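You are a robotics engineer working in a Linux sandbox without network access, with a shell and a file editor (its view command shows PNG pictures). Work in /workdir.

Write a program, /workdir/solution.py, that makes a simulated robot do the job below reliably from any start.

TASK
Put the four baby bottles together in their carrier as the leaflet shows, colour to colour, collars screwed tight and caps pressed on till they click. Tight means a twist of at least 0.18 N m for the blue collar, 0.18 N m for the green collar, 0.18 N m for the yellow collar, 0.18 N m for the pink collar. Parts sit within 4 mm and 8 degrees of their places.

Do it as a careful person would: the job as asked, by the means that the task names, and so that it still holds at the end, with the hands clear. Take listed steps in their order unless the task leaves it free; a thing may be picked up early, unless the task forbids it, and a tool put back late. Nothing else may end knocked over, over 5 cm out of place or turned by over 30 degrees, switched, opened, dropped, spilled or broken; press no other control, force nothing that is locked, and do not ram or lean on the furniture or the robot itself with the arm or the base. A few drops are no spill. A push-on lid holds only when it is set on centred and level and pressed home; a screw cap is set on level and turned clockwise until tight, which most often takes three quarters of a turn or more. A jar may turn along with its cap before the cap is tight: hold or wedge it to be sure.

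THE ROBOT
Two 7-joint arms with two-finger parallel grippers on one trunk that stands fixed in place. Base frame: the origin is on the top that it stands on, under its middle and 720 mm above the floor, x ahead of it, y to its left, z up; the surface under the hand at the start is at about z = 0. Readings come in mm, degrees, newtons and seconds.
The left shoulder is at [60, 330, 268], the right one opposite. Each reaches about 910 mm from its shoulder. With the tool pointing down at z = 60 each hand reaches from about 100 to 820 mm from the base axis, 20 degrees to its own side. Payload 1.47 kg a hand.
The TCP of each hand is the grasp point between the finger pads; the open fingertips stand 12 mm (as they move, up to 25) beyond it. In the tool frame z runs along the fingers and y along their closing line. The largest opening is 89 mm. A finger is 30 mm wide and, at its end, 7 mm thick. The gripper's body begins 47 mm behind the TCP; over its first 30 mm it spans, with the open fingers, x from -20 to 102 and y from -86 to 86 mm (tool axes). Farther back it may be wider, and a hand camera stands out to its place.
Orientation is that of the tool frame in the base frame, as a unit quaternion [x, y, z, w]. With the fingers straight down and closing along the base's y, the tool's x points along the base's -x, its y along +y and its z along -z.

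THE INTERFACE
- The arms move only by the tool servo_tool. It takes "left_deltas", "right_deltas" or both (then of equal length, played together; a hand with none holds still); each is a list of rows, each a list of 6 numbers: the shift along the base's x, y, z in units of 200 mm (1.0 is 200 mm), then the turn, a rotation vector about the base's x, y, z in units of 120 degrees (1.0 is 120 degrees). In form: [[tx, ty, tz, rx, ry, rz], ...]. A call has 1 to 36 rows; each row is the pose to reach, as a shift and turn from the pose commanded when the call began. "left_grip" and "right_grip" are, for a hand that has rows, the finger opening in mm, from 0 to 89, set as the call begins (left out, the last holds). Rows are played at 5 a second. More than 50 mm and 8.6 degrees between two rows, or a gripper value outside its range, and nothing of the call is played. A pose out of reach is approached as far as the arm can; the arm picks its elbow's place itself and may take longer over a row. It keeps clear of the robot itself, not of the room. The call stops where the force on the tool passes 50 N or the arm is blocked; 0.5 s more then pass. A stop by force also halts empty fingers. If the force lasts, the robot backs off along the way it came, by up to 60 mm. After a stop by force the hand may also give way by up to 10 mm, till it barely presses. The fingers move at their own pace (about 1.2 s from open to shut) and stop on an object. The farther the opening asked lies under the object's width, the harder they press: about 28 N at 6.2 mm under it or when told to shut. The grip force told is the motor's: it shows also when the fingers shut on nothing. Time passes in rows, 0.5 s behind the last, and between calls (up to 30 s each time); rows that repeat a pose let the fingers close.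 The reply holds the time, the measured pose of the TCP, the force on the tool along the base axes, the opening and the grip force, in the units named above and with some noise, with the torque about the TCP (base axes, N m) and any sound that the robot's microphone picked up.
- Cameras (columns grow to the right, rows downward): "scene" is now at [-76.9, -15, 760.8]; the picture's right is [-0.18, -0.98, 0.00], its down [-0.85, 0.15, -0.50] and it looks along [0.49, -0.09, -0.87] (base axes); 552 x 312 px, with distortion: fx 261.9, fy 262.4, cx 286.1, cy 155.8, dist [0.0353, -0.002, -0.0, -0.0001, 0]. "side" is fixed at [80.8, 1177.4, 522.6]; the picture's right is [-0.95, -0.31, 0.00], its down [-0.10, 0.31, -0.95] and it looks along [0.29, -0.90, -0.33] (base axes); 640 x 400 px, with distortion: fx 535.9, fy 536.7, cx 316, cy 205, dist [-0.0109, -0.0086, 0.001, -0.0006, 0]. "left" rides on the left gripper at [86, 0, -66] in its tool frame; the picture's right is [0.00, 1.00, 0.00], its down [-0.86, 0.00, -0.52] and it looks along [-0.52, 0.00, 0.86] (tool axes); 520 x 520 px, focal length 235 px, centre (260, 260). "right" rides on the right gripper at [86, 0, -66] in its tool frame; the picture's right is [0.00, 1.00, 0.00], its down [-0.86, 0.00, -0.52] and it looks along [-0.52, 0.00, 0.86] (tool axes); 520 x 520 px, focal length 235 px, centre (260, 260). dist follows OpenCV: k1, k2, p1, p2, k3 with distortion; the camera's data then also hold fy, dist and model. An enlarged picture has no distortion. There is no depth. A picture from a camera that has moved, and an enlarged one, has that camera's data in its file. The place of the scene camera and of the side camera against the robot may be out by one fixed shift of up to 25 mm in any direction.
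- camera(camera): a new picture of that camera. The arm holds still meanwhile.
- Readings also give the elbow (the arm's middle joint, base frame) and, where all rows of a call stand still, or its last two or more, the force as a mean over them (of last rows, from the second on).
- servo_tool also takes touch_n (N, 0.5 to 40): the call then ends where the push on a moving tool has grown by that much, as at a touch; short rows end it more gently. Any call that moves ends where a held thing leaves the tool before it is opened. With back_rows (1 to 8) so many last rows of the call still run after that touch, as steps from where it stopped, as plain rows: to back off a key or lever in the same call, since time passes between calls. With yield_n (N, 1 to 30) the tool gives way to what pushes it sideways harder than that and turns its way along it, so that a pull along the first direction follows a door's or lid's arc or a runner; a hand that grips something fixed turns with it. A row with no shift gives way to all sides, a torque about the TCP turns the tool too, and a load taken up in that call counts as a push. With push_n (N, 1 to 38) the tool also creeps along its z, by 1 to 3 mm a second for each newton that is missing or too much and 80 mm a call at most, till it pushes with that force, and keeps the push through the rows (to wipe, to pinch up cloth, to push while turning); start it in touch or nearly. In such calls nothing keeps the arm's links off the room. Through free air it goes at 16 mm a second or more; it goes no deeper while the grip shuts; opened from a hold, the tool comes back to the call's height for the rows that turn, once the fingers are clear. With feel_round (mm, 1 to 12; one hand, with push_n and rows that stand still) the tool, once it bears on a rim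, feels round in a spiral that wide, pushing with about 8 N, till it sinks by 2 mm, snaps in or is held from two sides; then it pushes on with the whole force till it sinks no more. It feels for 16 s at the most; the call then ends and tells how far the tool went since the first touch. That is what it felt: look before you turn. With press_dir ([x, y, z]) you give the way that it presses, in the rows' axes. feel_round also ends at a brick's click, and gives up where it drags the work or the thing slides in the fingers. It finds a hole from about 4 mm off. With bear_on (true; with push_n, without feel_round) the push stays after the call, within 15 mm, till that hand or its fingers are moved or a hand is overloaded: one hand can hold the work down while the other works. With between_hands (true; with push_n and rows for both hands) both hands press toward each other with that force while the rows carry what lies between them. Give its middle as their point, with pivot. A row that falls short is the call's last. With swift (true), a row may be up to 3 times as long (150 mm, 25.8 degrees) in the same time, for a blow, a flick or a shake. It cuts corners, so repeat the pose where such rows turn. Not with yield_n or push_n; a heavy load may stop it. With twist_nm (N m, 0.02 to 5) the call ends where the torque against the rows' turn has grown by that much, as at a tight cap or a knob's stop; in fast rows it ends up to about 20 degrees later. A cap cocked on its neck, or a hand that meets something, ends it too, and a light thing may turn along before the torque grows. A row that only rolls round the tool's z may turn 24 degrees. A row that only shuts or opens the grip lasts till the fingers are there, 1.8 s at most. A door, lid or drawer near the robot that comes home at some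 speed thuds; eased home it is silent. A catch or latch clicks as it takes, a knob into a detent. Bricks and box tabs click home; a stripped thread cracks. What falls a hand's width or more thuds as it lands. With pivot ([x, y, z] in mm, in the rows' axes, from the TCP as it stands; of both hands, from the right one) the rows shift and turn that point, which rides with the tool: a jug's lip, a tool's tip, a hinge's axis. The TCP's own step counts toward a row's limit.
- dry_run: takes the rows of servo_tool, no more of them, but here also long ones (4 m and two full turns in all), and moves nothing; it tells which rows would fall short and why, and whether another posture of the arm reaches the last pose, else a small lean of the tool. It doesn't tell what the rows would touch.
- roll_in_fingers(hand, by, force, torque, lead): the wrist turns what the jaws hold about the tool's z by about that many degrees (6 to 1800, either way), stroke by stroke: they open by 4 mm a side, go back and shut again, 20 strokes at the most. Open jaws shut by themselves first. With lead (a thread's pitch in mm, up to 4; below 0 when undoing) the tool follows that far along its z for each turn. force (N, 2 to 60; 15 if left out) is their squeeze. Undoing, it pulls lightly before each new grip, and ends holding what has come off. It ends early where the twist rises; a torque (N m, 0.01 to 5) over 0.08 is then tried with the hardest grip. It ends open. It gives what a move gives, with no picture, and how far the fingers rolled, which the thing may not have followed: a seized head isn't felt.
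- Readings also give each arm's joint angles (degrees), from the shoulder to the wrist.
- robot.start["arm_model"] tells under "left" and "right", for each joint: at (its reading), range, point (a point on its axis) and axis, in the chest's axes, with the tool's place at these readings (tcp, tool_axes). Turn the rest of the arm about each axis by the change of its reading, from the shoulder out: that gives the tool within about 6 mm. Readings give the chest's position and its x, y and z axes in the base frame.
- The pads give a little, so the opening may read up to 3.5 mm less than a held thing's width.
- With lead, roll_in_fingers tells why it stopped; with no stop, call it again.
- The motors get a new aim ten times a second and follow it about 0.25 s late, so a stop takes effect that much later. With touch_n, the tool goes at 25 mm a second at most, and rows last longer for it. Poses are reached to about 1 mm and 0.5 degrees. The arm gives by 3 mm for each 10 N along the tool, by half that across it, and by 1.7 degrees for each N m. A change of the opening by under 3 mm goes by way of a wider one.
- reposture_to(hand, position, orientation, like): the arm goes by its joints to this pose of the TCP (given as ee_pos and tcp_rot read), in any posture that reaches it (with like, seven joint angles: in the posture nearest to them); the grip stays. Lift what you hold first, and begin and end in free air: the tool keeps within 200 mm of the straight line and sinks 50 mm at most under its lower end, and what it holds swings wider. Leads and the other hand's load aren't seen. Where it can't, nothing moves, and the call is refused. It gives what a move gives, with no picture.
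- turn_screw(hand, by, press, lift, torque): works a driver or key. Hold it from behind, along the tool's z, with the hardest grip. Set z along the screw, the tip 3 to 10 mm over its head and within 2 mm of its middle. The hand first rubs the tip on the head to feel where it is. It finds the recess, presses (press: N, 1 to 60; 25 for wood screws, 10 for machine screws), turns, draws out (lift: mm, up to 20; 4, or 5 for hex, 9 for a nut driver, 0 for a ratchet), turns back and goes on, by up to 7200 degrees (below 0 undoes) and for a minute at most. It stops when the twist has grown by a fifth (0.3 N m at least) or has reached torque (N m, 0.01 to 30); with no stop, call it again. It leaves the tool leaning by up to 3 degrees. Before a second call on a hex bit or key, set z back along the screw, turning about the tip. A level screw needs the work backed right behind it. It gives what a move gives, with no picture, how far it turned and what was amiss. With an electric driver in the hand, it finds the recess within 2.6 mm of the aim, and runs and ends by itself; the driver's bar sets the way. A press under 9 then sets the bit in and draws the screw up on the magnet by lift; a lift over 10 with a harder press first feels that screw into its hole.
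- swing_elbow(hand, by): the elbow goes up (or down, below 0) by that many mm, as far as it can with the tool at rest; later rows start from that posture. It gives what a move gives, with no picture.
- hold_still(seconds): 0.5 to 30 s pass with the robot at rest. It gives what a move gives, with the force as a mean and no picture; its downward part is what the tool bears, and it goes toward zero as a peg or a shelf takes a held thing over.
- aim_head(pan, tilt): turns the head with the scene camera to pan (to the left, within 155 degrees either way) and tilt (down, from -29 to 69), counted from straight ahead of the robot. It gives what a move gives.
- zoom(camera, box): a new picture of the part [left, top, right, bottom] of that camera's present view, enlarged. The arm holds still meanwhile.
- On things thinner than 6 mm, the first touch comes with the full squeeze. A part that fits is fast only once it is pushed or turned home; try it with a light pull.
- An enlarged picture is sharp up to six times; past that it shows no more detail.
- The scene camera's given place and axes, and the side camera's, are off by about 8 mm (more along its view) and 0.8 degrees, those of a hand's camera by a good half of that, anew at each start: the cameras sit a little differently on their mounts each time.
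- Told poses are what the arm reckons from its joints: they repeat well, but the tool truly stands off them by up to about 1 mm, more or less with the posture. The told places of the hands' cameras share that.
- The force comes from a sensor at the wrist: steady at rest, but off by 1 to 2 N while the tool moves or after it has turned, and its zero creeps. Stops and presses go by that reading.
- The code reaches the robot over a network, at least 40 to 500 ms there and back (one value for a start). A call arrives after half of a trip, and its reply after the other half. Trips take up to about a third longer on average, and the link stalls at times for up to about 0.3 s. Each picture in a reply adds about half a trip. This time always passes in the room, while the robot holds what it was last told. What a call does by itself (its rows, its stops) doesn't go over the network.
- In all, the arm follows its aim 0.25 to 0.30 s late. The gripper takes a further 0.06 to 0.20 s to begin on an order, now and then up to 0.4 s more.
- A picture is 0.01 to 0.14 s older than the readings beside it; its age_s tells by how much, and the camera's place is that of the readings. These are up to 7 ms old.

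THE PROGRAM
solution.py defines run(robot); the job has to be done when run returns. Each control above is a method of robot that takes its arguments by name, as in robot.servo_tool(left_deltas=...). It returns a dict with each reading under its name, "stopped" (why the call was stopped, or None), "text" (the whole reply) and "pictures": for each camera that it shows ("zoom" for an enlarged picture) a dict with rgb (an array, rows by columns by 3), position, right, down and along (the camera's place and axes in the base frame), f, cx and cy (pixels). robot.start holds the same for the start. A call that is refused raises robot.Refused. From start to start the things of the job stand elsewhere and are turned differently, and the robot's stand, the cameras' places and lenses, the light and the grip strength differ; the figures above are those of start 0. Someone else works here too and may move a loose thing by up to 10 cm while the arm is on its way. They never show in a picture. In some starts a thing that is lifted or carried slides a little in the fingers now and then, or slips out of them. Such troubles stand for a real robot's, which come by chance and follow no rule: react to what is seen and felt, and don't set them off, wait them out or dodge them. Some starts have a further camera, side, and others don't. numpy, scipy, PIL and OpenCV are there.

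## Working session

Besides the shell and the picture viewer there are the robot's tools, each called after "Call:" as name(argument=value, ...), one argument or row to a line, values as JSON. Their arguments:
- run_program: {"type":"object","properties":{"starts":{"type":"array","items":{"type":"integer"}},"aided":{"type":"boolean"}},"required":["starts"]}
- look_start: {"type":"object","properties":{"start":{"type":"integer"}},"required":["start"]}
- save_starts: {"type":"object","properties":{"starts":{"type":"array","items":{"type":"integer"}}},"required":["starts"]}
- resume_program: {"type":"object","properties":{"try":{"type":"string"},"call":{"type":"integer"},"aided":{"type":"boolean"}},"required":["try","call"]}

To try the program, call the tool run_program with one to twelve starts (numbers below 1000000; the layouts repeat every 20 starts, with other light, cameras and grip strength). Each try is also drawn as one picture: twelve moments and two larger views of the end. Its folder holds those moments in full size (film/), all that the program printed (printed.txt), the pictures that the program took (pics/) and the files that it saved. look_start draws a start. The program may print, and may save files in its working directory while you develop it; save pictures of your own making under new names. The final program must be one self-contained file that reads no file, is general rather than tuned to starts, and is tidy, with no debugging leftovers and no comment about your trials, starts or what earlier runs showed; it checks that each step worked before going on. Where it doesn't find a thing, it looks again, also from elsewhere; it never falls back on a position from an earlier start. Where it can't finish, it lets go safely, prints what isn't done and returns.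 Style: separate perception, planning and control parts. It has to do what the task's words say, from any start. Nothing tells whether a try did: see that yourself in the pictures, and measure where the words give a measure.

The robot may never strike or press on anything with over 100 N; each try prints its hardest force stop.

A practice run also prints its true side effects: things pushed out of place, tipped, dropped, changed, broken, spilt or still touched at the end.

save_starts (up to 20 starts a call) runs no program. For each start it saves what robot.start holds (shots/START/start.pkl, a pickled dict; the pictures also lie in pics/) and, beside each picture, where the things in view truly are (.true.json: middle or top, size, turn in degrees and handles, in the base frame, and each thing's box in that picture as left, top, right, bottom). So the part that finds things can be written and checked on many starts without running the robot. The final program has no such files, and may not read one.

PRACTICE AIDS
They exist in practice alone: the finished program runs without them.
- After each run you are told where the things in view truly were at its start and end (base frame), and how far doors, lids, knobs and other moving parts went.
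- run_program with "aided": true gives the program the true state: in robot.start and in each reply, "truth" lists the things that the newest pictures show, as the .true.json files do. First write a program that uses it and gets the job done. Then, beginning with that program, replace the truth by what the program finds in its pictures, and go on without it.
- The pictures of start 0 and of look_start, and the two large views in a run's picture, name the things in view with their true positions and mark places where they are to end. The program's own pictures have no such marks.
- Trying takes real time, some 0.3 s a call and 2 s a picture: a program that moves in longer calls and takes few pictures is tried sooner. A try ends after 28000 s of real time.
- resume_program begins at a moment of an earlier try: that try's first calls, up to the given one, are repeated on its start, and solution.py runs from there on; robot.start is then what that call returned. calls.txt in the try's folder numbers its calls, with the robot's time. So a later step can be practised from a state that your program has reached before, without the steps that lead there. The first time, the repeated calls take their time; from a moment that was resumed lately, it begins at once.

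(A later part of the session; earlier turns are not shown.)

```bash
cd /workdir && cat src/e_plan.py
```

```text
# ======================================================================================
# Planning
# ======================================================================================


class Chain:
    """One arm's kinematics, for many postures at once."""
    READY = np.array([0.0, 0.0, 0.0, 110.0, 0.0, 70.0, 0.0])

    def __init__(self, model, chest):
        self.at = np.radians(model["at"])
        self.low, self.high = np.radians(np.add(model["range"], [6, -6])).T
        self.pivots, self.axes = np.add(model["point"], chest), unit(model["axis"])
        self.tool = Pose(np.add(model["tcp"], chest), Rotation.from_matrix(np.transpose(model["tool_axes"])).as_matrix())
        self.base = self.pivots[0] * [1, 1, 0]
        self.side = np.sign(self.base[1])

    def forward(self, joints):
        """The tool's places and rotations, and each joint's pivot and axis."""
        rotation, shift = np.tile(np.eye(3), (len(joints), 1, 1)), 0.0
        pivots, axes = [], []
        for pivot, axis, turn in zip(self.pivots, self.axes, (joints - self.at).T):
            pivots.append(rotation @ pivot + shift)
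            axes.append(rotation @ axis)
            rotation = rotation @ Rotation.from_rotvec(np.outer(turn, axis)).as_matrix()
            shift = pivots[-1] - rotation @ pivot
        return rotation @ self.tool.position + shift, rotation @ self.tool.rotation, np.stack(pivots, 1), np.stack(axes, 1)

    def usual(self, pose):
        """A posture near the one in which the arm usually takes that pose."""
        azimuth = bearing(pose.backed(150).position - self.base)
        roll = (pose.attitude[0] - azimuth) % 360 - 180
        return self.READY + self.side * np.array([-azimuth, 0, 0, 0, 0, 0, roll])

    def solve(self, poses):
        """Joint angles for the poses, and which of the poses they reach."""
        places, rotations = map(np.array, zip(*poses))
        joints = np.radians([self.usual(pose) for pose in poses])
        for _ in range(30):
            place, rotation, pivots, axes = self.forward(joints)
            miss = np.c_[(places - place) / 300, Rotation.from_matrix(rotations @ rotation.mT).as_rotvec()]
            levers = np.concatenate([np.cross(axes, place[:, None] - pivots) / 300, axes], 2)
            for _ in range(2):
                step = (levers @ np.linalg.solve(levers.mT @ levers + 1e-3 * np.eye(6), miss[..., None]))[..., 0]
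                levers[((joints <= self.low) & (step < 0)) | ((joints >= self.high) & (step > 0))] = 0
            joints = np.clip(joints + step / np.maximum(np.abs(step).max(1, keepdims=True) / 0.4, 1), self.low, self.high)
        forearms = np.linspace(pivots[:, 3], pivots[:, 5], 8)
        clear = Trunk.post_distance(forearms).min(0) > 70
        return np.degrees(joints), clear & (np.linalg.norm(miss, axis=1) * 300 < 1.0)


@cache
def hand_cloud(opening):
    """Points (x, y, z, room wanted round it) on the outside of the hand and the wrist, in the tool frame."""
    cloud = [(0.0, 0.0, z, 62.0) for z in range(-170, -300, -40)]
    for low, high in gripper_boxes(opening):
        spacing, room = (8, 1.5) if high[2] > -40 else (14, 6.0)
        grid = np.array(list(product(*(np.linspace(a, b, int((b - a) / spacing) + 2) for a, b in zip(low, high)))))
        cloud += [(*point, room) for point in grid[box_distance(grid, low, high) > -1e-6]]
    return np.array(cloud)


def placed(cloud, poses):
    return np.array([cloud[:, :3] @ rotation.T + position for position, rotation in poses])


def clearances(cloud, poses, bodies, ample=20.0):
    """For each pose and each body, the room left between the body and a cloud that rides on the tool."""
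    points = placed(cloud, poses)
    wanted = np.broadcast_to(cloud[:, 3], points.shape[:2])
    room = np.empty((len(poses), len(bodies)))
    for k, body in enumerate(bodies):
        offset = points - body.middle
        near = np.einsum("ijk,ijk->ij", offset, offset) < (body.size + ample + wanted) ** 2
        gaps = np.full(near.shape, ample)
        gaps[near] = body.distance(points[near]) - wanted[near]
        room[:, k] = gaps.min(1)
    return room


@dataclass
class Grip:
    """A part as it sits in the tool frame, the width the fingers close to, and how awkward that is."""
    held: Part
    width: float
    effort: float = 0.0

    @staticmethod
    def on(part, lean, height, offset, bite, effort):
        """The fingers pinch the part at that height, offset along their width and bite behind their tips."""
        axis = about([0, 1, 0], -lean) @ -UP
        width = 2 * part.shape.radius_at(height + np.linspace(-bite, 2, 8)).max()
        pinch = np.array([offset, 0.0, finger_reach(width) - bite])
        return Grip(replace(part, origin=pinch - height * axis, axis=axis), width, effort)

    def near(self, part, rotation):
        """The tool pose that holds the part so, turned as little as may be from that rotation."""
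        rotation = swing(rotation @ self.held.axis, part.axis) @ rotation
        return Pose(part.origin - rotation @ self.held.origin, rotation)

    def fall(self, goal):
        """How far over a standing goal the part must be let go for the hand to stay off the table."""
        cloud = hand_cloud(round(self.width))
        overhang = ((self.held.origin - cloud[:, :3]) @ self.held.axis + cloud[:, 3]).max() - goal.origin[2]
        return min(overhang + 0.5, 12.0) if goal.tilt < 1 and overhang > 0 else 0.0

    def poses(self, part):
        """The tool poses, all round the part's axis, that hold it so."""
        first = self.near(part, Pose.facing(part.origin, bearing(part.axis)).rotation if part.tilt < 170 else np.eye(3))
        return [self.near(part, about(part.axis, turn) @ first.rotation) for turn in range(0, 360, 15)]


def upright_grips(part):
    """Grips from over the part's top that leave its foot free."""
    lowest = {"bottle": 95.5, "teat": 11.3, "collar": 2.5, "cap": 11.0}[part.kind]
    for lean in (0, 10, -10, 20, -20, 28, -28):
        offset, (cos, sin, _) = -7 * np.clip(lean / 20, -1, 1), np.abs(heading(lean))
        yield Grip.on(part, lean, lowest + (15 - abs(offset)) * sin + 5 * cos, offset, 5, abs(lean) / 10)


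def side_grips(part, leans):
    """Grips at so many degrees to the part's axis, for turning it over."""
    heights = {"bottle": (50, 66), "teat": (8.5,), "collar": (7,), "cap": (15,)}[part.kind]
    for (rank, lean), height, offset, bite in product(enumerate(leans), heights, (0, -8, 8), (10, 5)):
        yield Grip.on(part, lean, height, offset, bite, 0.5 * rank + abs(offset) / 8 + (10 - bite) / 5)


class Stance(NamedTuple):
    """A pose at which to take or leave a part, and how wide to open there."""
    cost: float
    pose: Pose
    opening: float


class Transfer(NamedTuple):
    hand: str
    part: Part
    grip: Grip
    pick: Stance
    goal: Part


STAND_OFF = 65.0
LEAD_IN = {"bottle": 42.0, "teat": 30.0, "collar": 58.0, "cap": 52.0}


class GripPlanner:
    """Chooses hands, grips and poses that keep clear of what is on the table."""

    def __init__(self, table, chains):
        self.table, self.chains = table, chains
        self.shunned = []

    def shun(self, hand, pose):
        """Remember that a pose did not work."""
        self.shunned.append((hand, pose))

    def next_transfer(self, part, seat):
        """The transfer that seats the part, else one that brings it nearer to that, else None."""
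        def near(body, room):
            gaps = {other: body.distance(other.surface()).min() for other in self.table.loose if other is not part}
            return sorted((other for other, gap in gaps.items() if gap < room), key=gaps.get)

        attempts = in_turn(*map(self._clearings, near(seat, 3)), [(part, upright_grips(part), [seat])],
                           *map(self._clearings, [part, *near(part, 70)]))
        return next(filter(None, (self.transfer(*attempt) for attempt in attempts)), None)

    def _clearings(self, part):
        """Grips and goals for taking the part to another, free place: upright if possible, else on its side."""
        spots = self.free_spots(part)
        standing = [replace(part, origin=spot, axis=UP) for spot in spots]
        yield part, upright_grips(part), standing
        yield part, side_grips(part, (55, 62, 45)), standing
        if part.tilt > 25:
            yield part, side_grips(part, (90, 110, 135, -135, 145, -145)), [self._laid(part, spot) for spot in spots]

    @staticmethod
    def _laid(part, spot):
        """The part on its side at spot, with its top toward the nearer arm."""
        axis = unit(np.r_[Trunk.COLUMNS[int(spot[1] < 0)], 0] - spot)
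        return replace(part, origin=spot + part.shape.radius * UP - part.shape.height / 2 * axis, axis=axis)

    def free_spots(self, part, count=10):
        """Bare places with room round them, handy for the arms and not far from the part."""
        spots = self.table.ground.bare_places(35)
        bodies = self.table.things(part) + self.table.fixtures("left")
        room = np.min([body.distance(spots + 10 * UP) for body in bodies], axis=0)
        reach = np.linalg.norm(spots[:, None, :2] - Trunk.COLUMNS, axis=2)
        cost = (np.abs(reach.min(1) - 470) + 2 * np.maximum(reach.max(1) - 680, 0) * (part.tilt < 25)
                + 0.4 * np.linalg.norm(spots - part.middle, axis=1) + 3 * np.maximum(90 - room, 0))
        chosen = [part.middle]
        for k in np.argsort(cost):
            if room[k] > 50 and len(chosen) <= count and all(np.linalg.norm(spots[k] - c) > 70 for c in chosen):
                chosen.append(spots[k])
        return chosen[1:]

    def transfer(self, part, grips, goals):
        """The best way to bring the part to one of the goals with one of the grips, or None."""
        best, least = None, np.inf
        options = [(grip.effort + np.linalg.norm(part.middle - chain.base) / 300, hand, grip)
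                   for grip in grips for hand, chain in self.chains.items()]
        for effort, hand, grip in sorted(options, key=lambda option: option[0]):
            pick = effort + 0.5 < least and self.stance(hand, grip, part, part)
            for rank, goal in enumerate(goals if pick else []):
                fall = grip.fall(goal)
                cost, goal = effort + pick.cost + 0.3 * rank + fall / 4, goal.raised(fall) if fall else goal
                drop = cost + 0.5 < least and self.stance(hand, grip, goal, part)
                if drop and cost + drop.cost < least:
                    best, least = Transfer(hand, part, grip, pick, goal), cost + drop.cost
        return best

    def stance(self, hand, grip, part, *gone):
        """The best pose round the part's axis for that grip, with a way in and a way out, or None."""
        chain, things, fixtures = self.chains[hand], self.table.things(*gone), self.table.fixtures(hand)
        poses = [pose for pose in grip.poses(part) if self._tenable(chain, pose, grip.width)]
        if not poses:
            return None
        ways = [pose.backed(STAND_OFF) for pose in poses] + [pose.raised(LEAD_IN[part.kind]) for pose in poses]
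        joints, reached = chain.solve(poses + ways)
        strain = np.where(reached, self._strain(joints), np.inf).reshape(3, -1).max(0)
        strain += [self._doubt(hand, pose) + self._sight_cost(pose.backed(STAND_OFF), part, things) for pose in poses]
        stances = []
        for spare, effort in ((14, 0.0), (7, 2.0)):
            opening = round(grip.width + spare)
            open_ways = clearances(hand_cloud(opening), ways, things + fixtures).min(1).reshape(2, -1).min(0) > 2
            costs = np.where(open_ways, strain + effort + self._crowding(poses, opening, part, things + fixtures), np.inf)
            stances += [Stance(cost, pose, opening) for cost, pose in zip(costs, poses) if cost < np.inf]
            if costs.min() < 2:
                break
        return min(stances, key=lambda stance: stance.cost, default=None)

    def stroke(self, part, tcp, opening):
        """The hand, the first pose and the angle of the longest clockwise turn that can be made straight over the part."""
        strokes = []
        for hand, chain in self.chains.items():
            poses = [Pose.facing(tcp, bearing(tcp - chain.base) + yaw) for yaw in range(315, 30, -15)]
            joints, reached = chain.solve(poses + [pose.raised(40) for pose in poses])
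            beside = [t for t in self.table.things() if np.linalg.norm((t.middle - part.middle)[:2]) > 20]
            clear = clearances(hand_cloud(opening), poses, beside + self.table.fixtures(hand)).min(1) > 2
            free = clear & reached.reshape(2, -1).all(0)
            for run in (list(run) for ok, run in groupby(range(len(poses)), free.__getitem__) if ok):
                cost = -len(run) / 4 + self._strain(joints)[run].min() + self._doubt(hand, poses[run[0]]) + (hand == "left")
                strokes.append((cost, hand, poses[run[0]], 15.0 * (len(run) - 1)))
        return min(strokes, key=lambda stroke: stroke[0])[1:] if strokes else None

    @staticmethod
    def _tenable(chain, pose, width):
        """Whether the hand stays over the table, leans no more than it can, and is near enough to its arm."""
        cloud = hand_cloud(round(width))
        return (angle_between(pose.rotation[:, 2], -UP) < 66 and (placed(cloud, [pose])[0, :, 2] - cloud[:, 3]).min() > 0
                and np.linalg.norm(pose.backed(247).position - chain.pivots[1]) < 730)

    @staticmethod
    def _strain(joints):
        """The cost of each posture's nearness to the arm's limits."""
        swivel, elbow, wrist = np.abs(joints[:, [2, 3, 6]]).T
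        return wrist / 400 + np.maximum([swivel - 25, 40 - elbow, 2 * (elbow - 168), wrist - 140], 0).sum(0) / 8

    def _doubt(self, hand, pose):
        tried = sum(who == hand and (pose.apart(failed) < (40, 25)).all() for who, failed in self.shunned)
        return 12.0 * tried + (angle_between(pose.rotation[:, 2], -UP) / 50) ** 2

    @staticmethod
    def _sight_cost(hover, part, things):
        """How much the things beside the part hide of it and of what it stands on."""
        line = np.linspace(part.middle * [1, 1, 0] + 10 * UP, part.middle, 6)
        eye = hover.position + hover.rotation @ [86, 0, -66]
        beside = [t for t in things if isinstance(t, Part) and 30 < np.linalg.norm((t.middle - part.middle)[:2]) < 130]
        return 3.0 * blocked(line, eye, beside).mean()

    def _crowding(self, poses, opening, part, bodies):
        """The cost of the open hand's nearness to the bodies at each pose; infinite where it would touch them."""
        cloud = hand_cloud(opening)
        room = clearances(cloud, poses, bodies)
        points = placed(cloud, poses)
        sunk = np.maximum(self.table.ground.height(points) - points[..., 2], 0).max(1)
        cost = (np.maximum(10 - room, 0) ** 2).sum(1) / 20 + sunk / 4
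        return np.where((room.min(1) > 0) & (clearances(cloud, poses[:1], [part]) > -1).all(), cost, np.inf)


class RoutePlanner:
    """Finds ways for a hand, and what it holds, round its arm's column and over the things on the table."""
    CRUISE = 200.0

    def __init__(self, table, chains):
        self.table, self.chains = table, chains
        self.random = np.random.default_rng(0)

    def routes(self, hand, start, joints, goal, opening, held):
        """Lists of poses that lead from start to goal clear of everything, the plainest first."""
        chain, cloud = self.chains[hand], hand_cloud(round(opening))
        if held:
            cloud = np.r_[cloud, np.pad(held.surface(), ((0, 0), (0, 1)), constant_values=3.0)]
        floor = 0.0 if held or (start.apart(goal) < (60, 20)).all() else self.CRUISE
        first, last = self._polar(chain, start, joints), self._polar(chain, goal, chain.usual(goal))
        for vias in self._detours(first, last):
            sweep = self._sweep(chain, [first, *vias, last])
            lifts = self._lifts(hand, sweep, cloud, floor)
            if lifts is not None:
                route = [pose.raised(lift) for pose, lift in zip(sweep, lifts)]
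                if chain.solve(route[1:])[1].all():
                    yield route + [goal]

    @staticmethod
    def _polar(chain, pose, joints):
        """The pose as azimuth, radius and height about the arm's column, yaw against the azimuth, roll and pitch."""
        offset, (yaw, roll, pitch) = pose.position - chain.base, pose.attitude
        azimuth, wrist = bearing(offset), 180 + chain.side * joints[6]
        return np.array([azimuth, np.hypot(*offset[:2]), offset[2], wrist + (yaw - azimuth - wrist + 180) % 360 - 180, roll, pitch])

    def _detours(self, first, last):
        """Sets of poses to pass through: a straight line, then arcs, then ones drawn at random."""
        thirds = np.linspace(first, last, 4)[1:3]
        least = min(first[1], last[1], 260)
        sag = 0.9 * thirds[:, 1].mean() * (1 - np.cos(np.radians(first[0] - last[0]) / 2))
        for inward in (sag, sag + 60, sag + 140, 0, -80):
            yield [np.r_[via[0], max(via[1] - inward, least), via[2:]] for via in thirds]
        for _ in range(150):
            ends = [first + self.random.uniform(0, 0.6) * (last - first), last + self.random.uniform(0, 0.6) * (first - last)]
            yield [np.r_[end[0], self.random.uniform(least, max(end[1], 330)), end[2:] + self.random.normal(0, [20, 35, 3, 3])]
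                   for end in ends]

    @staticmethod
    def _sweep(chain, knots):
        steps = [knots[0]]
        for a, b in zip(knots, knots[1:]):
            length = np.linalg.norm([np.radians(b[0] - a[0]) * max(a[1], b[1]), *(b - a)[1:3]])
            steps += list(np.linspace(a, b, 2 + int(max(length / 28, np.abs(b - a)[3:].max() / 12)))[1:])
        return [Pose.facing(chain.base + radius * heading(azimuth) + height * UP, azimuth + yaw, roll, pitch)
                for azimuth, radius, height, yaw, roll, pitch in steps]

    def _lifts(self, hand, poses, cloud, floor):
        """How far to raise each pose so that the way rises once and falls once; None where that does not help."""
        things, fixtures = self.table.things(), self.table.fixtures(hand)
        if clearances(cloud, [pose.raised(150) for pose in poses[1:]], fixtures[:1]).min() < -1:
            return None
        points = placed(cloud, poses)
        ground = self.table.ground.height(points) if self.table.ground else 0.0
        lifts = np.maximum((ground + 20 + cloud[:, 3] - points[..., 2]).max(1), [floor - p.position[2] for p in poses]).clip(0)
        wanted = np.r_[[12.0] * len(things), np.minimum(clearances(cloud, poses[:1], fixtures)[0] - 1, 0)]
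        unsure = np.arange(len(poses))
        for _ in range(15):
            unsure = unsure[(clearances(cloud, [poses[k].raised(lifts[k]) for k in unsure], things + fixtures) < wanted).any(1)]
            if not len(unsure):
                rising, falling = np.maximum.accumulate(lifts), np.maximum.accumulate(lifts[::-1])[::-1]
                return ndimage.maximum_filter1d(np.minimum(rising, falling), 3)
            lifts[unsure] += 15
        return None
```

```bash
cd /workdir && cat src/f_control.py; sed -n 1,250p src/g_job.py
```

```text
# ======================================================================================
# Control
# ======================================================================================


class Mishap(Exception):
    """A step did not go as planned."""


class Arm:
    """One arm with its gripper and its camera."""
    GIVE = 0.3

    def __init__(self, robot, hand, readings):
        self.robot, self.hand, self.readings = robot, hand, readings
        self.lens = Lens(robot.start["pictures"][hand], self.pose)
        self.grip = None
        self.clicked = False
        self.slack = np.zeros(3)

    def _reading(self, name):
        return np.array(self.readings[f"{self.hand}_{name}"], float)

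    @property
    def pose(self):
        return Pose(self._reading("ee_pos"), Rotation.from_quat(self._reading("tcp_rot")).as_matrix())

    @property
    def joints(self):
        return self._reading("joint angles")

    @property
    def opening(self):
        return float(self._reading("gripper_width"))

    @property
    def force(self):
        return self._reading("contact_force")

    @property
    def twist(self):
        return float(self._reading("moment")[2])

    @property
    def holding(self):
        """Whether the fingers are as far apart as the part that they took is wide."""
        return self.grip is not None and -5 < self.opening - self.grip.width < 4

    def _call(self, control, **arguments):
        try:
            reply = getattr(self.robot, control)(**arguments)
        except self.robot.Refused as refusal:
            raise Mishap(f"{control} was refused: {refusal}") from None
        self.readings.update(reply)
        self.clicked |= any(line.startswith("heard") and ("snap" in line or "click" in line) for line in reply["text"].splitlines())
        return reply

    def view(self, picture):
        return View(picture, self.lens, self.pose.position, self.opening)

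    def look(self):
        return self.view(self._call("camera", camera=self.hand)["pictures"][self.hand])

    def zoom(self, points):
        return self.view(self._call("zoom", camera=self.hand, box=self.lens.frame(self.pose, points))["pictures"]["zoom"])

    def _rows(self, poses):
        """Shifts and turns, in mm and degrees, from where the tool is to each pose."""
        here, rows, last = self.pose, [], np.zeros(3)
        for position, rotation in poses:
            turn = Rotation.from_matrix(rotation @ here.rotation.T).as_rotvec(degrees=True)
            last = min(turn, turn - 360 * unit(turn), key=lambda option: np.linalg.norm(option - last))
            rows.append(np.r_[position - here.position, last])
        return np.array(rows)

    def _deltas(self, rows):
        return {f"{self.hand}_deltas": (np.asarray(rows) / np.repeat([200, 120], 3)).tolist()}

    def _play(self, rows, opening=None, **options):
        if opening is not None:
            options[f"{self.hand}_grip"] = float(opening)
        reply = self._call("servo_tool", **self._deltas(rows), **options)
        self.slack *= not reply["stopped"]
        return reply

    def _steps(self, poses, stride):
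        """Poses along the way through the given ones, a row's length apart."""
        corners = [self.pose, *poses]
        marks = np.r_[0, np.cumsum([(a.apart(b) / (stride, 8.0)).max() + 1e-6 for a, b in zip(corners, corners[1:])])]
        along = np.interp(np.linspace(0, marks[-1], int(marks[-1]) + 2)[1:], marks, np.arange(len(marks)))
        legs = np.minimum(along.astype(int), len(poses) - 1)
        return [corners[leg].toward(corners[leg + 1], share) for leg, share in zip(legs, along - legs)]

    def can_follow(self, poses):
        chosen = [poses[k] for k in np.unique(np.linspace(0, len(poses) - 1, 36).round().astype(int))]
        try:
            return "fall short" not in self.robot.dry_run(**self._deltas(self._rows(chosen)))["text"]
        except self.robot.Refused:
            return False

    def check_grip(self):
        if self.grip and not self.holding:
            raise Mishap(f"the {self.grip.held.name} is not in the fingers, which stand at {self.opening:.0f} mm")

    def follow(self, poses, opening=None):
        """Go through the poses in free air."""
        while poses:
            poses = self._steps(poses, 24.0 if self.grip else 36.0)
            rows = self._rows(poses[:35])
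            sharp = np.linalg.norm(np.diff(rows[:, 3:], axis=0), axis=1) > 8.5
            count = 1 + sharp.argmax() if sharp.any() else len(rows)
            stopped = self._play([*rows[:count], rows[count - 1]], opening)["stopped"]
            self.check_grip()
            if stopped or (self.pose.apart(poses[count - 1]) > (12, 6)).any():
                raise Mishap(f"the {self.hand} hand did not get through: {stopped or 'out of reach'}")
            poses, opening = poses[count:], None

    def feel(self, goal, force, stride=8.0):
        """Go straight to goal, but stop at a touch of that force."""
        rows = self._rows(self._steps([goal], max(stride, self.pose.apart(goal)[0] / 30)))
        self._play([*rows, rows[-1]], touch_n=force)
        self.check_grip()

    def set_opening(self, opening):
        self._play(np.zeros((1, 6)), opening)

    def take_posture(self, joints):
        """Go over to the posture nearest to those joint angles, with the tool where it is."""
        self._call("reposture_to", hand=self.hand, position=self._reading("ee_pos").tolist(),
                   orientation=self._reading("tcp_rot").tolist(), like=list(map(float, joints)))
        self.check_grip()

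    def bear_down(self, centre, push):
        """Push down over centre, and make up for the arm's giving way sideways under that force."""
        self._play(np.zeros((3, 6)), push_n=min(push, 20))
        shift = (centre - self.pose.position + self.GIVE * self.force) * [1, 1, 0] * max(push / 20, 1)
        self.slack = shift.copy()
        self._play([np.r_[shift * share, 0, 0, 0] for share in (0.4, 0.7, 1, 1)], push_n=push)

    def turn(self, degrees, pace=20.0, **options):
        """Roll the tool clockwise, as seen from behind it; gives the angle made and whether the call was stopped."""
        before, count = self.pose.rotation, int(abs(degrees) / pace) + 1
        rows = [np.r_[0, 0, 0, before[:, 2] * degrees * k / count] for k in range(1, count + 1)]
        wrist = self.joints[6]
        stopped = self._play([*rows, rows[-1]], **options)["stopped"]
        made = Rotation.from_matrix(before.T @ self.pose.rotation).as_rotvec(degrees=True)[2]
        rough = (self.joints[6] - wrist) * (1 if self.hand == "right" else -1)
        return rough + (made - rough + 180) % 360 - 180, stopped

    def rise(self, height):
        """Go up from the pose last commanded, which after bearing down lies under and beside the tool."""
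        self._play([np.r_[height * share * UP - self.slack, 0, 0, 0] for share in (0.7, 1, 1)])
        self.slack = np.zeros(3)


# ======================================================================================
# The job
# ======================================================================================

VANTAGES = (((330, 230, 330), 0, 8), ((420, 180, 330), 75, 0), ((400, 400, 330), 80, 5),
            ((400, 280, 330), 190, -8), ((380, 190, 300), 270, 0), ((280, 520, 330), 265, 0))
PARKING = ((180, 560, 350), 242, 0)


def on_side(hand, position, yaw, pitch):
    """A pose given for the left hand, mirrored for the right one."""
    side = 1 if hand == "left" else -1
    return Pose.facing(np.multiply(position, [1, side, 1]), side * yaw, 0, pitch)


def around(part, margin):
    """Points that enclose the part with a margin."""
    surface = part.surface()
    return surface + margin * unit(surface - part.middle)


class Mover:
    """Moves one arm at a time over the table, while the other waits at the side."""

    def __init__(self, robot, table, chains):
        readings = dict(robot.start)
        self.arms = {hand: Arm(robot, hand, readings) for hand in HANDS}
        self.planner = RoutePlanner(table, chains)
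        self.parked = set()

    def use(self, hand):
        for other in set(HANDS) - {hand}:
            self.park(other)
        self.parked.discard(hand)
        return self.arms[hand]

    def park(self, hand):
        if hand not in self.parked and not self.travel(self.arms[hand], on_side(hand, *PARKING)):
            raise Mishap(f"the {hand} arm finds no way to the side")
        self.parked.add(hand)

    def travel(self, arm, goal, opening=None, then=()):
        """Go to goal by a clear way, provided that the poses after it are in reach too; tells whether it went."""
        if not arm.grip and self._drift(arm) > 45:
            self.straighten(arm)
        return (self._go(arm, goal, opening, then)
                or self._drift(arm) > 15 and self.straighten(arm) and self._go(arm, goal, opening, then))

    def _go(self, arm, goal, opening=None, then=()):
        widest = max(arm.opening, opening or 0)
        routes = self.planner.routes(arm.hand, arm.pose, arm.joints, goal, widest, arm.grip and arm.grip.held)
        for route in islice(routes, 4):
            if arm.can_follow([*route, *then]):
                arm.follow(route, opening)
                return True
        return False

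    def _usual_posture(self, arm):
        joints, reached = self.planner.chains[arm.hand].solve([arm.pose])
        return joints[0] if reached[0] else arm.joints

    def _drift(self, arm):
        """How far the elbow has wandered from where the plans expect it."""
        return abs(arm.joints - self._usual_posture(arm))[2]

    def straighten(self, arm):
        """Bring the arm back to its usual posture, high over the table; tells whether that was possible."""
        base, pose = self.planner.chains[arm.hand].base, arm.pose
        offset = (pose.position - base) * [1, 1, 0]
        height = 390 if arm.grip else 310
        high = Pose.facing(base + np.clip(np.linalg.norm(offset), 280, 520) * unit(offset) + height * UP, pose.attitude[0])
        if not self._go(arm, high):
            return False
        with suppress(Mishap):
            arm.take_posture(self._usual_posture(arm))
        return self._drift(arm) < 15


class Scout:
    """Finds the things on the table and keeps their places up to date."""
    CLEAR = {"bottle": 0.5, "teat": 0.36, "collar": 0.6, "cap": 0.6}

    def __init__(self, table, mover):
        self.table, self.mover = table, mover
        self.random = np.random.default_rng(0)
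        self.disproved = []

    def _tour(self, hands=("right", "left"), scatter=0.0):
        """Bring the hands to places from which they see the table; yields a picture from each."""
        for hand, (position, yaw, pitch) in product(hands, VANTAGES):
            arm, stray = self.mover.use(hand), scatter * self.random.uniform(-1, 1, 4)
            if self.mover.travel(arm, on_side(hand, position + stray[:3] * [70, 70, 30], yaw + 20 * stray[3], pitch),
                                 None if arm.grip else 88):
                yield arm, arm.look()

    def _circle(self, place):
        """Bring the nearer hand over a place from several sides; yields a picture from each."""
        arm = self.mover.use(HANDS[int(place[1] < 0)])
        base = self.mover.planner.chains[arm.hand].base
        azimuth, radius = bearing(place - base), np.linalg.norm((place - base)[:2])
        for yaw in azimuth + np.array([180, 90, 270, 30]):
            for reach in np.clip(radius, 260, 640) - np.array([0, 80, 160]):
                pose = Pose.facing(base + reach * heading(azimuth) - 40 * heading(yaw) + 250 * UP, yaw)
                if self.mover.travel(arm, pose, 88):
                    yield arm, arm.look()
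                    break

    def survey(self, start):
        """Look the table over, set the cameras right by the carrier, and find all the things."""
        table, arms = self.table, self.mover.arms
        carrier = find_carrier([arm.view(start["pictures"][hand]) for hand, arm in arms.items()])
        for scatter in (0.0, 0.3, 0.6):
            views, close = [], []
            for arm, view in self._tour(scatter=scatter):
                views.append(view)
                carrier = carrier or find_carrier([view])
                if carrier and view.sees(wells := np.array([carrier.well(colour) for colour in COLOURS])).sum() >= 3:
                    close.append(arm.zoom(np.concatenate([wells + 60 * heading(a) for a in range(0, 360, 90)])))
            for arm in arms.values():
                arm.lens.wood = wood_tone([view.picture for view in views if view.lens is arm.lens])
            for view in views + close:
                view.recolour()
            carrier = find_carrier(views)
            if carrier:
                table.carrier = carrier = calibrate(views + close, carrier, ())
                if weigh(close, carrier, (), 1.0).score > 0.5:
                    break
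        if not table.carrier:
            raise Mishap("the carrier is nowhere to be seen")
        table.ground = Ground(views)
        table.leaflet = find_leaflet(views, table.ground)
        self._take_stock(views, 0.0, on_carrier=False)
        self.search()

    def search(self, near=None):
        """Look for the parts that are missing: round the given place first, then all over the table."""
        if not self.table.missing():
            return
        views = []
        for _, view in in_turn(self._circle(near) if near is not None else (), self._tour(scatter=1.0)):
            views.append(view)
            self._take_stock(views[-8:], 0.9 if len(views) < 3 else 0.7)
            if not self.table.missing():
                return
        self._take_stock(views, 0.0)

    def _take_stock(self, views, strictness, on_carrier=True):
        """Look in the pictures for the parts that are missing or are no longer where they were."""
        table = self.table
        if self._gone(views, table.carrier):
            self._refind_carrier(views)
        gone = [part for part in table.loose if self._gone(views, part)]
        wanted = table.missing() + [(part.kind, part.colour) for part in gone]
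        for sighting in self._find(views, wanted, gone, on_carrier) if wanted else []:
            part, clarity = sighting.part, sighting.score / self.CLEAR[sighting.part.kind]
            former = [old for old in table.loose if old in gone and old.name == part.name]
            doubted = any(old.name == part.name and overlapping(old, part) for old in self.disproved)
            if (part.kind, part.colour) in table.missing():
                table.loose += [part] if clarity > (1.0 if doubted else strictness) else []
            elif former and clarity > 0.9:
                table.loose[table.loose.index(former[0])] = part

    def _find(self, views, wanted, gone, on_carrier=True):
        table = self.table

        def allowed(spot):
            beside_carrier = table.carrier.distance(spot[None] * [1, 1, 0])[0] > 0
            return table.leaflet.distance(spot[None])[0] > -5 and (on_carrier or beside_carrier)

        seats = [replace(table.seat(kind, well), colour=paint) for (kind, paint), well in product(set(wanted), COLOURS)
                 if on_carrier and len(table.stacks[well]) == KINDS.index(kind)]
        return PartSearch(views, table.ground, table.things(*gone), allowed).find(wanted, seats)

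    def _gone(self, views, body):
        """Whether the pictures show the body's place well, and no sign of it."""
        evidence = weigh(best_views(views, body.middle, 3), body, self.table.things(body), 2.5)
        return evidence.points > 20 and evidence.outline < 0.15

    def _refind_carrier(self, views):
        table, carrier = self.table, find_carrier(views)
        if carrier:
            carrier = fit_body(views, carrier, (), ON_TABLE, (1.5, 1.0))
        if carrier and carrier.colours == table.carrier.colours and weigh(views, carrier, (), 1.5).score > 0.3:
            table.move_carrier(carrier)
            return True
        return False

    def examine(self, arm, part):
        """Take a close look at a loose part and round it; gives the part as it now is, or None."""
        table = self.table
        close, wide = arm.zoom(around(part, 18)), arm.look()
        table.loose.remove(part)
        seen = self._make_out(close, part, fit_any_way)
        if not seen:
            sightings = self._find([close, wide], [(part.kind, part.colour)], [])
            clear = [s.part for s in sightings if s.score > 0.8 * self.CLEAR[part.kind]]
            seen = next(filter(None, in_turn((self._make_out(close, s.part, fit_any_way) for s in sightings), clear)), None)
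        if not seen:
            self.disproved.append(part)
            self.search(part.middle)
            return None
        seen = (seen.upright() if seen.tilt < 2 else seen).above_table()
        table.loose.append(seen)
        self._take_stock([wide], 1.0)
        return seen if seen in table.loose else None

    def _make_out(self, view, guess, fit):
        """The part near the guess that a close picture shows beyond doubt, or None."""
        others = self.table.things(guess)
        part = fit(view, guess, others, looseness(5, 5))
        plain = weigh([view], part, others, 1.0)
        sure = snugness(view, part, others) > SNUG - 0.03 and plain.score > 0.6 * self.CLEAR[part.kind] and plain.points > 20
        return part if sure else None

    def examine_held(self, arm, view):
        """Find how the part really sits in the fingers; tells whether the picture showed that."""
        pose = arm.pose
        part = fit_closely(view, pose.to_base(arm.grip.held), (), looseness([4, 1.2, 5], [1.5, 8, 1.5], pose.rotation))
        if snugness(view, part, ()) < SNUG - 0.03:
            return False
        arm.grip = replace(arm.grip, held=pose.to_tool(part))
        return True

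    def examine_seat(self, arm, view, colour):
        """Correct the places of the carrier and of what stands in that colour's well."""
        table = self.table
        held = [arm.pose.to_base(arm.grip.held)] if arm.grip else []
        others = table.parts() + held
        carrier = fit_body([view], table.carrier, others, looseness([4, 4, 0.05], [0.05, 0.05, 1.0]), (1.5, 1.0, 0.6, 0.4))
        evidence = weigh([view], carrier, others, 1.0)
        if evidence.score < 0.25:
            views = in_turn([arm.look()], (view for _, view in self._tour([arm.hand])))
            if not any(self._refind_carrier([view]) for view in views):
                raise Mishap("the carrier is nowhere to be seen")
            return evidence
        table.move_carrier(carrier)
        stack = table.stacks[colour]
        if stack:
            bottle = fit_body([view], stack[0], table.things(stack[0]) + held, looseness([1.2, 1.2, 0.3], 0.3), (0.7, 0.4, 0.3))
            stack[:] = [part.moved(np.eye(3), (bottle.middle - stack[0].middle) * [1, 1, 0]) for part in stack]
        return evidence

    def check_top(self, arm, colour):
        """Make sure by a close look that the top part in that colour's well sits as it should."""
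        table, expected = self.table, self.table.stacks[colour][-1]
        view = arm.zoom(around(expected, 18))
        for fit in (fit_closely, fit_any_way):
            seen = self._make_out(view, expected, fit)
```

```bash
cd /workdir && sed -n 250,520p src/g_job.py
```

```text
            seen = self._make_out(view, expected, fit)
            if seen and seen.sits_at(expected):
                return
        table.unseat(colour)
        table.loose += [seen] if seen else []
        raise Mishap(f"the {expected.name} does not sit in its place")


class Fitter:
    """Picks parts up, seats them, screws collars tight and presses caps on."""
    TIGHT = 0.18
    TRIES = np.array([[0, 0, 0], [0, 0, 0], [1, 0, 0], [-1, 0, 0], [0, 1, 0], [0, -1, 0]])
    LEEWAY = {"bottle": 3.5, "teat": 2.0, "collar": 2.0, "cap": 1.5}

    def __init__(self, table, chains, mover, scout):
        self.table, self.mover, self.scout = table, mover, scout
        self.planner = GripPlanner(table, chains)

    def fit(self, kind, colour):
        """Do one step of the leaflet for one bottle."""
        clicked = len(self.table.stacks[colour]) == KINDS.index(kind) and self.seat(kind, colour)
        if kind == "collar":
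            self.tighten(colour)
        if kind == "cap" and not clicked:
            self.press_cap(colour)
        self.table.settle(kind, colour)

    def seat(self, kind, colour):
        """Bring the part to that colour's well, if need be by way of another place; tells whether it clicked."""
        table, sort = self.table, Table.sort(kind, colour)
        for _ in range(12):
            if not any((part.kind, part.colour) == sort for part in table.loose):
                self.scout.search()
            seat = table.seat(kind, colour)
            part = min((p for p in table.loose if (p.kind, p.colour) == sort),
                       key=lambda p: np.linalg.norm(p.middle - seat.middle), default=None)
            if not part:
                raise Mishap(f"the {seat.name} is not to be seen")
            if part.sits_at(seat):
                table.loose.remove(part)
                table.stacks[colour].append(seat)
                return False
            transfer = self.planner.next_transfer(part, seat)
            if not transfer:
                raise Mishap(f"there is no way to take the {seat.name}")
            arm = self.mover.use(transfer.hand)
            if self.pick(arm, transfer):
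                if transfer.goal is seat:
                    return self.insert(arm, kind, colour)
                self.set_down(arm, transfer.goal)
        raise Mishap(f"the {kind} for the {colour} bottle is not to be got hold of")

    def pick(self, arm, transfer):
        """Take the part, unless it is out of reach or a close look calls for a new plan; tells whether it did."""
        grip, (_, planned, opening) = transfer.grip, transfer.pick
        if not self.mover.travel(arm, planned.backed(STAND_OFF), opening, then=[planned]):
            self.planner.shun(arm.hand, planned)
            return False
        part = self.scout.examine(arm, transfer.part)
        pose = part and grip.near(part, planned.rotation)
        if not pose or (pose.apart(planned) > (9, 8)).any():
            return False
        arm.follow([pose.backed(STAND_OFF - 10)])
        arm.feel(pose, 5)
        if arm.pose.apart(pose)[0] > 4:
            self.planner.shun(arm.hand, pose)
            arm.follow([pose.backed(STAND_OFF)])
            return False
        self.table.loose.remove(part)
        arm.set_opening(0)
        arm.grip = grip
        arm.check_grip()
        arm.follow([arm.pose.raised(25)])
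        return True

    def _hover(self, arm, goal):
        """Carry the held part over goal; gives the stance from which it is to be left there."""
        for _ in range(4):
            stance = self.planner.stance(arm.hand, arm.grip, goal)
            if not stance:
                break
            if self.mover.travel(arm, stance.pose.raised(LEAD_IN[goal.kind]), then=[stance.pose]):
                return stance
            self.planner.shun(arm.hand, stance.pose)
        raise Mishap(f"there is no way to put the {goal.name} down")

    @staticmethod
    def _let_go(arm, opening):
        arm.grip = None
        arm.set_opening(opening)
        arm.follow([arm.pose.backed(STAND_OFF)])

    def set_down(self, arm, goal):
        """Leave the held part on the table."""
        stance = self._hover(arm, goal)
        self.scout.examine_held(arm, arm.zoom(around(arm.pose.to_base(arm.grip.held), 14)))
        pose = arm.grip.near(goal, stance.pose.rotation)
        arm.follow([pose.raised(20)])
        arm.feel(pose.raised(-5 - goal.lowest), 3, stride=3)
        part = arm.pose.to_base(arm.grip.held)
        self.table.loose.append(part.raised(-part.lowest))
        self._let_go(arm, stance.opening)

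    def insert(self, arm, kind, colour):
        """Set the held part in its place and let go of it; tells whether it clicked."""
        table, lead_in = self.table, LEAD_IN[kind]
        arm.clicked = False
        for aside in self.TRIES:
            stance = self._hover(arm, table.seat(kind, colour))
            well = table.carrier.well(colour) + [45 * heading(a) for a in range(0, 360, 45)]
            view = arm.zoom(np.r_[around(arm.pose.to_base(arm.grip.held), 10), well])
            self.scout.examine_held(arm, view)
            if self.scout.examine_seat(arm, view, colour).score < 0.25:
                continue
            seat = table.seat(kind, colour)
            pose = arm.grip.near(seat, stance.pose.rotation)
            if (pose.apart(stance.pose) > (10, 8)).any():
                continue
            pose = Pose(pose.position + about(UP, pose.attitude[0]) @ aside * self.LEEWAY[kind], pose.rotation)
            arm.follow([pose.raised(lead_in - 5)])
            arm.feel(pose.raised(-2.5), 5, stride=5)
            if arm.pose.position[2] - pose.position[2] < 2.5:
                break
            arm.follow([pose.raised(lead_in)])
        else:
            raise Mishap(f"the {kind} does not go into its place on the {colour} bottle")
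        if kind == "cap" and not arm.clicked:
            arm.feel(pose.raised(-10), 12, stride=2)
        table.stacks[colour].append(seat)
        self._let_go(arm, stance.opening)
        self.scout.check_top(arm, colour)
        return arm.clicked

    def _come_over(self, part, tcp, opening):
        """Bring a hand straight over the part; gives the arm, its pose at tcp and how far it can turn from there."""
        for _ in range(3):
            stroke = self.planner.stroke(part, tcp, opening)
            if not stroke:
                break
            hand, pose, degrees = stroke
            arm = self.mover.use(hand)
            if self.mover.travel(arm, pose.raised(40), opening, then=[pose]):
                return arm, pose, degrees
            self.planner.shun(hand, pose)
        raise Mishap(f"the {part.name} cannot be reached from above")

    def tighten(self, colour):
        """Run the collar down, stroke by stroke; then bear on it hard, which wedges the bottle in its well, and twist."""
        stack = self.table.stacks[colour]
        over_foot = 12.0 + finger_reach(43.0)
        home = stack[0].origin[2] + Table.HOME["collar"] + over_foot
        arm, start, sweep = self._come_over(stack[2], stack[2].at(over_foot), 58)
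        height, slips = np.inf, 0
        for _ in range(int(1500 / max(sweep, 100)) + 3):
            self._take_ring(arm, start)
            idle, last = arm.twist, height < home + 2.5
            push = 33 if last else 20
            arm.bear_down(start.position + min(slips, 3) * self.table.carrier.frame[:, 0], push)
            limit = max(self.TIGHT + 0.08 - (arm.twist - idle), 0.1)
            turned, stopped = arm.turn(min(sweep, 150) if last else sweep, 12 if last else 20, push_n=push, twist_nm=limit)
            height, slips = arm.pose.position[2], slips + last
            start = start.raised(height - start.position[2])
            stack[2] = replace(stack[2], origin=start.position - over_foot * UP)
            resisted = "torque" in (stopped or "")
            if resisted and height > home + 3.5:
                turned += arm.turn(-turned, push_n=10)[0]
            arm.set_opening(58)
            arm.rise(36)
            if resisted and height < home + 2.5:
                arm.follow([arm.pose.raised(30)])
                return
            arm.turn(-turned)
            arm.follow([start.raised(10)])
        raise Mishap(f"the {stack[2].name} does not get tight")

    @staticmethod
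    def _take_ring(arm, pose):
        """Shut the fingers on the collar's upper ring, so that their tips stand over its shoulder."""
        for _ in range(4):
            arm.feel(pose.raised(1.0), 5)
            arm.set_opening(0)
            width = arm.opening
            if 40 < width < 45.5:
                return
            arm.set_opening(58)
            pose = pose.raised(-3.0 if width < 40 else 2.5)
        raise Mishap("the collar's ring is not to be felt")

    def press_cap(self, colour):
        """Press on the cap's top with the fingertips, harder each time, till it clicks."""
        cap = self.table.stacks[colour][3]
        arm, top, _ = self._come_over(cap, cap.at(cap.shape.height + finger_reach(12)), 12)
        arm.clicked = False
        for force in (20, 30, 38):
            arm.feel(top.raised(-20), force, stride=2)
            arm.follow([top.raised(12)])
            if arm.clicked:
                break
        arm.follow([top.raised(40)], 63)
        self.scout.check_top(arm, colour)
        if not arm.clicked:
            print(f"The {cap.name} sits level and has been pressed hard, but no click was heard.")

    def recover(self):
        """After a mishap: put down what is still held, get clear, and find what has been lost."""
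        for arm in (arm for hand, arm in self.mover.arms.items() if hand not in self.mover.parked):
            if arm.holding:
                with suppress(Mishap):
                    self._set_aside(arm)
            if arm.holding:
                with suppress(Mishap):
                    arm.feel(arm.pose.raised(-arm.pose.to_base(arm.grip.held).lowest - 5), 3)
            place = arm.pose.position
            with suppress(Mishap):
                self._let_go(arm, max(arm.opening, arm.grip.width + 12 if arm.grip else 0))
            with suppress(Mishap):
                self.scout.search(place)

    def _set_aside(self, arm):
        """Leave the held part at a free place: upright if the grip allows, else as it is."""
        part = arm.pose.to_base(arm.grip.held)
        for axis, spot in product((UP, part.axis), self.planner.free_spots(part)):
            goal = replace(part, origin=spot, axis=axis).above_table()
            goal = goal.raised(arm.grip.fall(goal))
            if self.planner.stance(arm.hand, arm.grip, goal):
                return self.set_down(arm, goal)


def assemble(table, fitter):
    """Work through the leaflet's steps, each for all four bottles, taking up again whatever goes wrong."""
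    setbacks = Counter()

    def due(step):
        kind, colour = step
        before = all((earlier, colour) in table.done for earlier in KINDS[:KINDS.index(kind)])
        return before and step not in table.done and setbacks[step] < 6

    def turn(step):
        kind, colour = step
        toward_supply = table.carrier.well(colour)[1] * (1 if kind in ("bottle", "teat") else -1)
        return KINDS.index(kind), setbacks[step] // 2, toward_supply

    while step := min(filter(due, product(KINDS, COLOURS)), key=turn, default=None):
        try:
            fitter.fit(*step)
        except Mishap as mishap:
            print(f"Setback: {mishap}.")
            setbacks[step] += 1
            fitter.recover()


def run(robot):
    table = Table()
    chains = {hand: Chain(robot.start["arm_model"][hand], robot.start["chest position"]) for hand in HANDS}
    mover = Mover(robot, table, chains)
    scout = Scout(table, mover)
    fitter = Fitter(table, chains, mover, scout)
    try:
        scout.survey(robot.start)
        assemble(table, fitter)
    except Mishap as mishap:
        print(f"Stopping: {mishap}.")
    for hand in HANDS:
        with suppress(Mishap):
            mover.park(hand)
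    undone = [f"{kind} of the {colour} bottle" for kind, colour in product(KINDS, COLOURS) if (kind, colour) not in table.done]
    print("Not done: " + ", ".join(undone) if undone else "All four bottles are put together.")
```

```bash
cd /workdir && cat sm lg pv; ./sm 016_start14 0 2000 170 | head -80
```

```text
#!/bin/bash
# sm RUN [from] [to]: plans and mishaps of a try
awk -v lo=${2:-0} -v hi=${3:-99999} '{n=substr($1,2)+0} n>=lo && n<=hi' /workdir/runs/$1/log.txt | grep "next_transfer\|MISHAP\|survey\|REFUSED\|TOPPLE\|thud\|search ->\|refind\|Error\|passed its limit" | sed 's/ q \[[^]]*\]//; s/next_transfer -> //; s/  */ /g' | cut -c1-${4:-170} | head -70
#!/usr/bin/env python
# lg RUN FROM TO [width]: a slice of a try's log
import sys,re
run,lo,hi=sys.argv[1],int(sys.argv[2]),int(sys.argv[3]); w=int(sys.argv[4]) if len(sys.argv)>4 else 190; n=0;c=0
for l in open(f'/workdir/runs/{run}/log.txt'):
    m=re.match(r'#(\d+) ',l); n=int(m[1]) if m else n
    if lo<=n<=hi and not re.match(r'#\d+ \[\d+\]   (zoom|camera)',l) and c<110:
        l=re.sub(r' q \[[^]]*\]','',l.rstrip()); l=re.sub(r'\s+',' ',l).replace("'",""); print(l[:w]); c+=1
#!/usr/bin/env python
# pv RUN call...: the pictures taken at (or first after) those calls -> view/a.png
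import sys,re,glob,os
sys.path.insert(0,'/workdir'); import tools, numpy as np
from PIL import Image
ims=[];lab=[];run=None
for a in sys.argv[1:]:
    if '_start' in a:
        run=f'/workdir/runs/{a}'
        P=[(int(m[1]),int(m[2])) for l in open(run+'/log.txt') if (m:=re.match(r'#(\d+) \[\d+\]   (?:zoom|camera) (\d+)',l))]
        have=sorted((int(os.path.basename(f).split('_')[0]),f) for f in glob.glob(run+'/pics/*.png')); have=[h for h in have if h[0]>0]; continue
    n,k=next(p for p in P if p[0]>=int(a)); ims.append(np.array(Image.open(have[k-1][1]).convert('RGB'))); lab.append(f'{run[-2:]} #{n}')
tools.montage(ims,min(4,len(ims)) if len(ims)!=6 else 3,'/workdir/view/a.png',0.7 if len(ims)>3 and len(ims)!=6 else 0.9,lab)
#53 [74] search -> [] teat [440.1 69.4 27.9] t2.7 ERR [ 1.1 1.4 -2.1] tilt 0
#53 [74] survey -> carrier [ 377.8 -184.8 -0. ] 89.1 leaflet [ 547.4 -150.2 0. ] missing [] [('left', array([-2.3, 5.4, -4.7]), array([-0.3, 0.1, -0.4])), ('right', array
#53 [74] right pink bottle [ 463.1 -727.3 61.8] t1.8 ERR [ 93.1 -960.3 -1.2] tilt 0 lean 0 cost 0.0 open 48 goal [ 375.9 -304.8 62.9] t0
#59 [96] right pink bottle [ 493.2 -827.5 63.1] t0.0 ERR [ 123.2 -1060.5 0.1] tilt 0 lean 0 cost 0.0 open 48 goal [ 375.9 -304.8 62.9] t0
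#82 [179] search -> [] pink bottle [351.9 256. 33.2] t87.7 ERR [-18.1 23. -29.8] tilt 0
#82 [179] left pink bottle [351.9 256. 33.2] t87.7 ERR [-18.1 23. -29.8] tilt 0 lean 55 cost 0.7 open 65 goal [504. 444. 55.] t0
#89 [210] left pink bottle [368.3 228.1 62.7] t7.6 ERR [-1.7 -4.9 -0.3] tilt 0 lean 10 cost 0.1 open 48 goal [ 375.9 -304.8 62.9] t0
#93 [226] left pink bottle [370.9 235.4 66. ] t0.0 ERR [0.9 2.4 3. ] tilt 0 lean 10 cost 0.0 open 48 goal [ 375.9 -304.8 62.9] t0
#137 [307] MISHAP the bottle does not go into its place on the pink bottle
#146 [322] search -> [] pink bottle [240.8 -36.5 55.1] t0.2 ERR [ 3.8 1.5 -39.9] tilt 0
#146 [322] right pink bottle [240.8 -36.5 55.1] t0.2 ERR [ 3.8 1.5 -39.9] tilt 0 lean 0 cost 0.0 open 48 goal [ 374.7 -304. 62.9] t0
#164 [362] right yellow bottle [485.9 -59. 56.3] t0.6 ERR [0.9 0. 1.3] tilt 0 lean 0 cost 0.0 open 48 goal [ 376.4 -225.3 63. ] t0
#180 [395] left green bottle [541.6 318.9 57.5] t1.3 ERR [0.6 1.9 2.5] tilt 0 lean 0 cost 0.0 open 48 goal [ 377.3 -145.3 63. ] t0
#200 [437] MISHAP the green bottle is not in the fingers, which stand at 29 mm
#207 [452] search -> [] green bottle [ 379.8 -143.8 65.8] t3.3 ERR [1.8 2.2 2.8] tilt 0
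#209 [455] search -> [] green bottle [ 379.8 -143.8 65.8] t3.3 ERR [1.8 2.2 2.8] tilt 0
#209 [455] left blue bottle [597.6 162.9 56.4] t3.0 ERR [ 4.6 -0.1 1.4] tilt 0 lean 0 cost 0.0 open 48 goal [379.8 -63.8 63.1] t0
#255 [534] MISHAP the bottle does not go into its place on the blue bottle
#264 [549] search -> [] blue bottle [528.7 179.6 55. ] t0.0 ERR [ 0.7 1.6 -40. ] tilt 0
#264 [549] left blue bottle [528.7 179.6 55. ] t0.0 ERR [ 0.7 1.6 -40. ] tilt 0 lean 0 cost 0.0 open 48 goal [379.1 -63.5 63.1] t0
#308 [622] MISHAP the bottle does not go into its place on the blue bottle
#317 [638] search -> [] blue bottle [528.6 180.1 55.1] t0.2 ERR [ 0.6 2.1 -38.9] tilt 1
#317 [638] left blue bottle [528.6 180.1 55.1] t0.2 ERR [ 0.6 2.1 -38.9] tilt 1 lean 0 cost 0.0 open 48 goal [378.9 -63.2 63.2] t0
#361 [709] MISHAP the bottle does not go into its place on the blue bottle
#370 [724] search -> [] blue bottle [528.6 179.3 55.1] t0.3 ERR [ 0.6 0.3 -37.9] tilt 1
#370 [724] left blue bottle [528.6 179.3 55.1] t0.3 ERR [ 0.6 0.3 -37.9] tilt 1 lean 0 cost 0.0 open 48 goal [377.9 -63.4 63.2] t0
#414 [797] MISHAP the bottle does not go into its place on the blue bottle
#423 [812] search -> [] blue bottle [529. 179.7 55.2] t0.4 ERR [ 3. 0.7 -38.8] tilt 0
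#423 [812] left blue bottle [529. 179.7 55.2] t0.4 ERR [ 3. 0.7 -38.8] tilt 0 lean 0 cost 0.0 open 48 goal [378.1 -63.5 63.2] t0
#467 [884] MISHAP the bottle does not go into its place on the blue bottle
#476 [899] search -> [] blue bottle [528.8 180. 55. ] t0.0 ERR [ 2.8 2. -38. ] tilt 0
#476 [899] left blue bottle [528.8 180. 55. ] t0.0 ERR [ 2.8 2. -38. ] tilt 0 lean 0 cost 0.0 open 48 goal [377.1 -63.7 63.3] t0
#520 [971] MISHAP the bottle does not go into its place on the blue bottle
#529 [986] search -> [] blue bottle [528.9 179.5 55. ] t0.0 ERR [ 2.9 0.5 -38. ] tilt 0
#529 [986] right teat [440.1 69.4 27.9] t2.7 ERR [ 1.1 1.4 -2.1] tilt 0 lean 0 cost 0.1 open 40 goal [ 374.6 -303.5 132.6] t0
#547 [1023] left teat [506.6 73.3 22. ] t0.9 ERR [1.6 1.3 0. ] tilt 0 lean 0 cost 0.1 open 40 goal [ 375.4 -225.2 132.8] t0
#583 [1084] MISHAP the teat does not sit in its place
```

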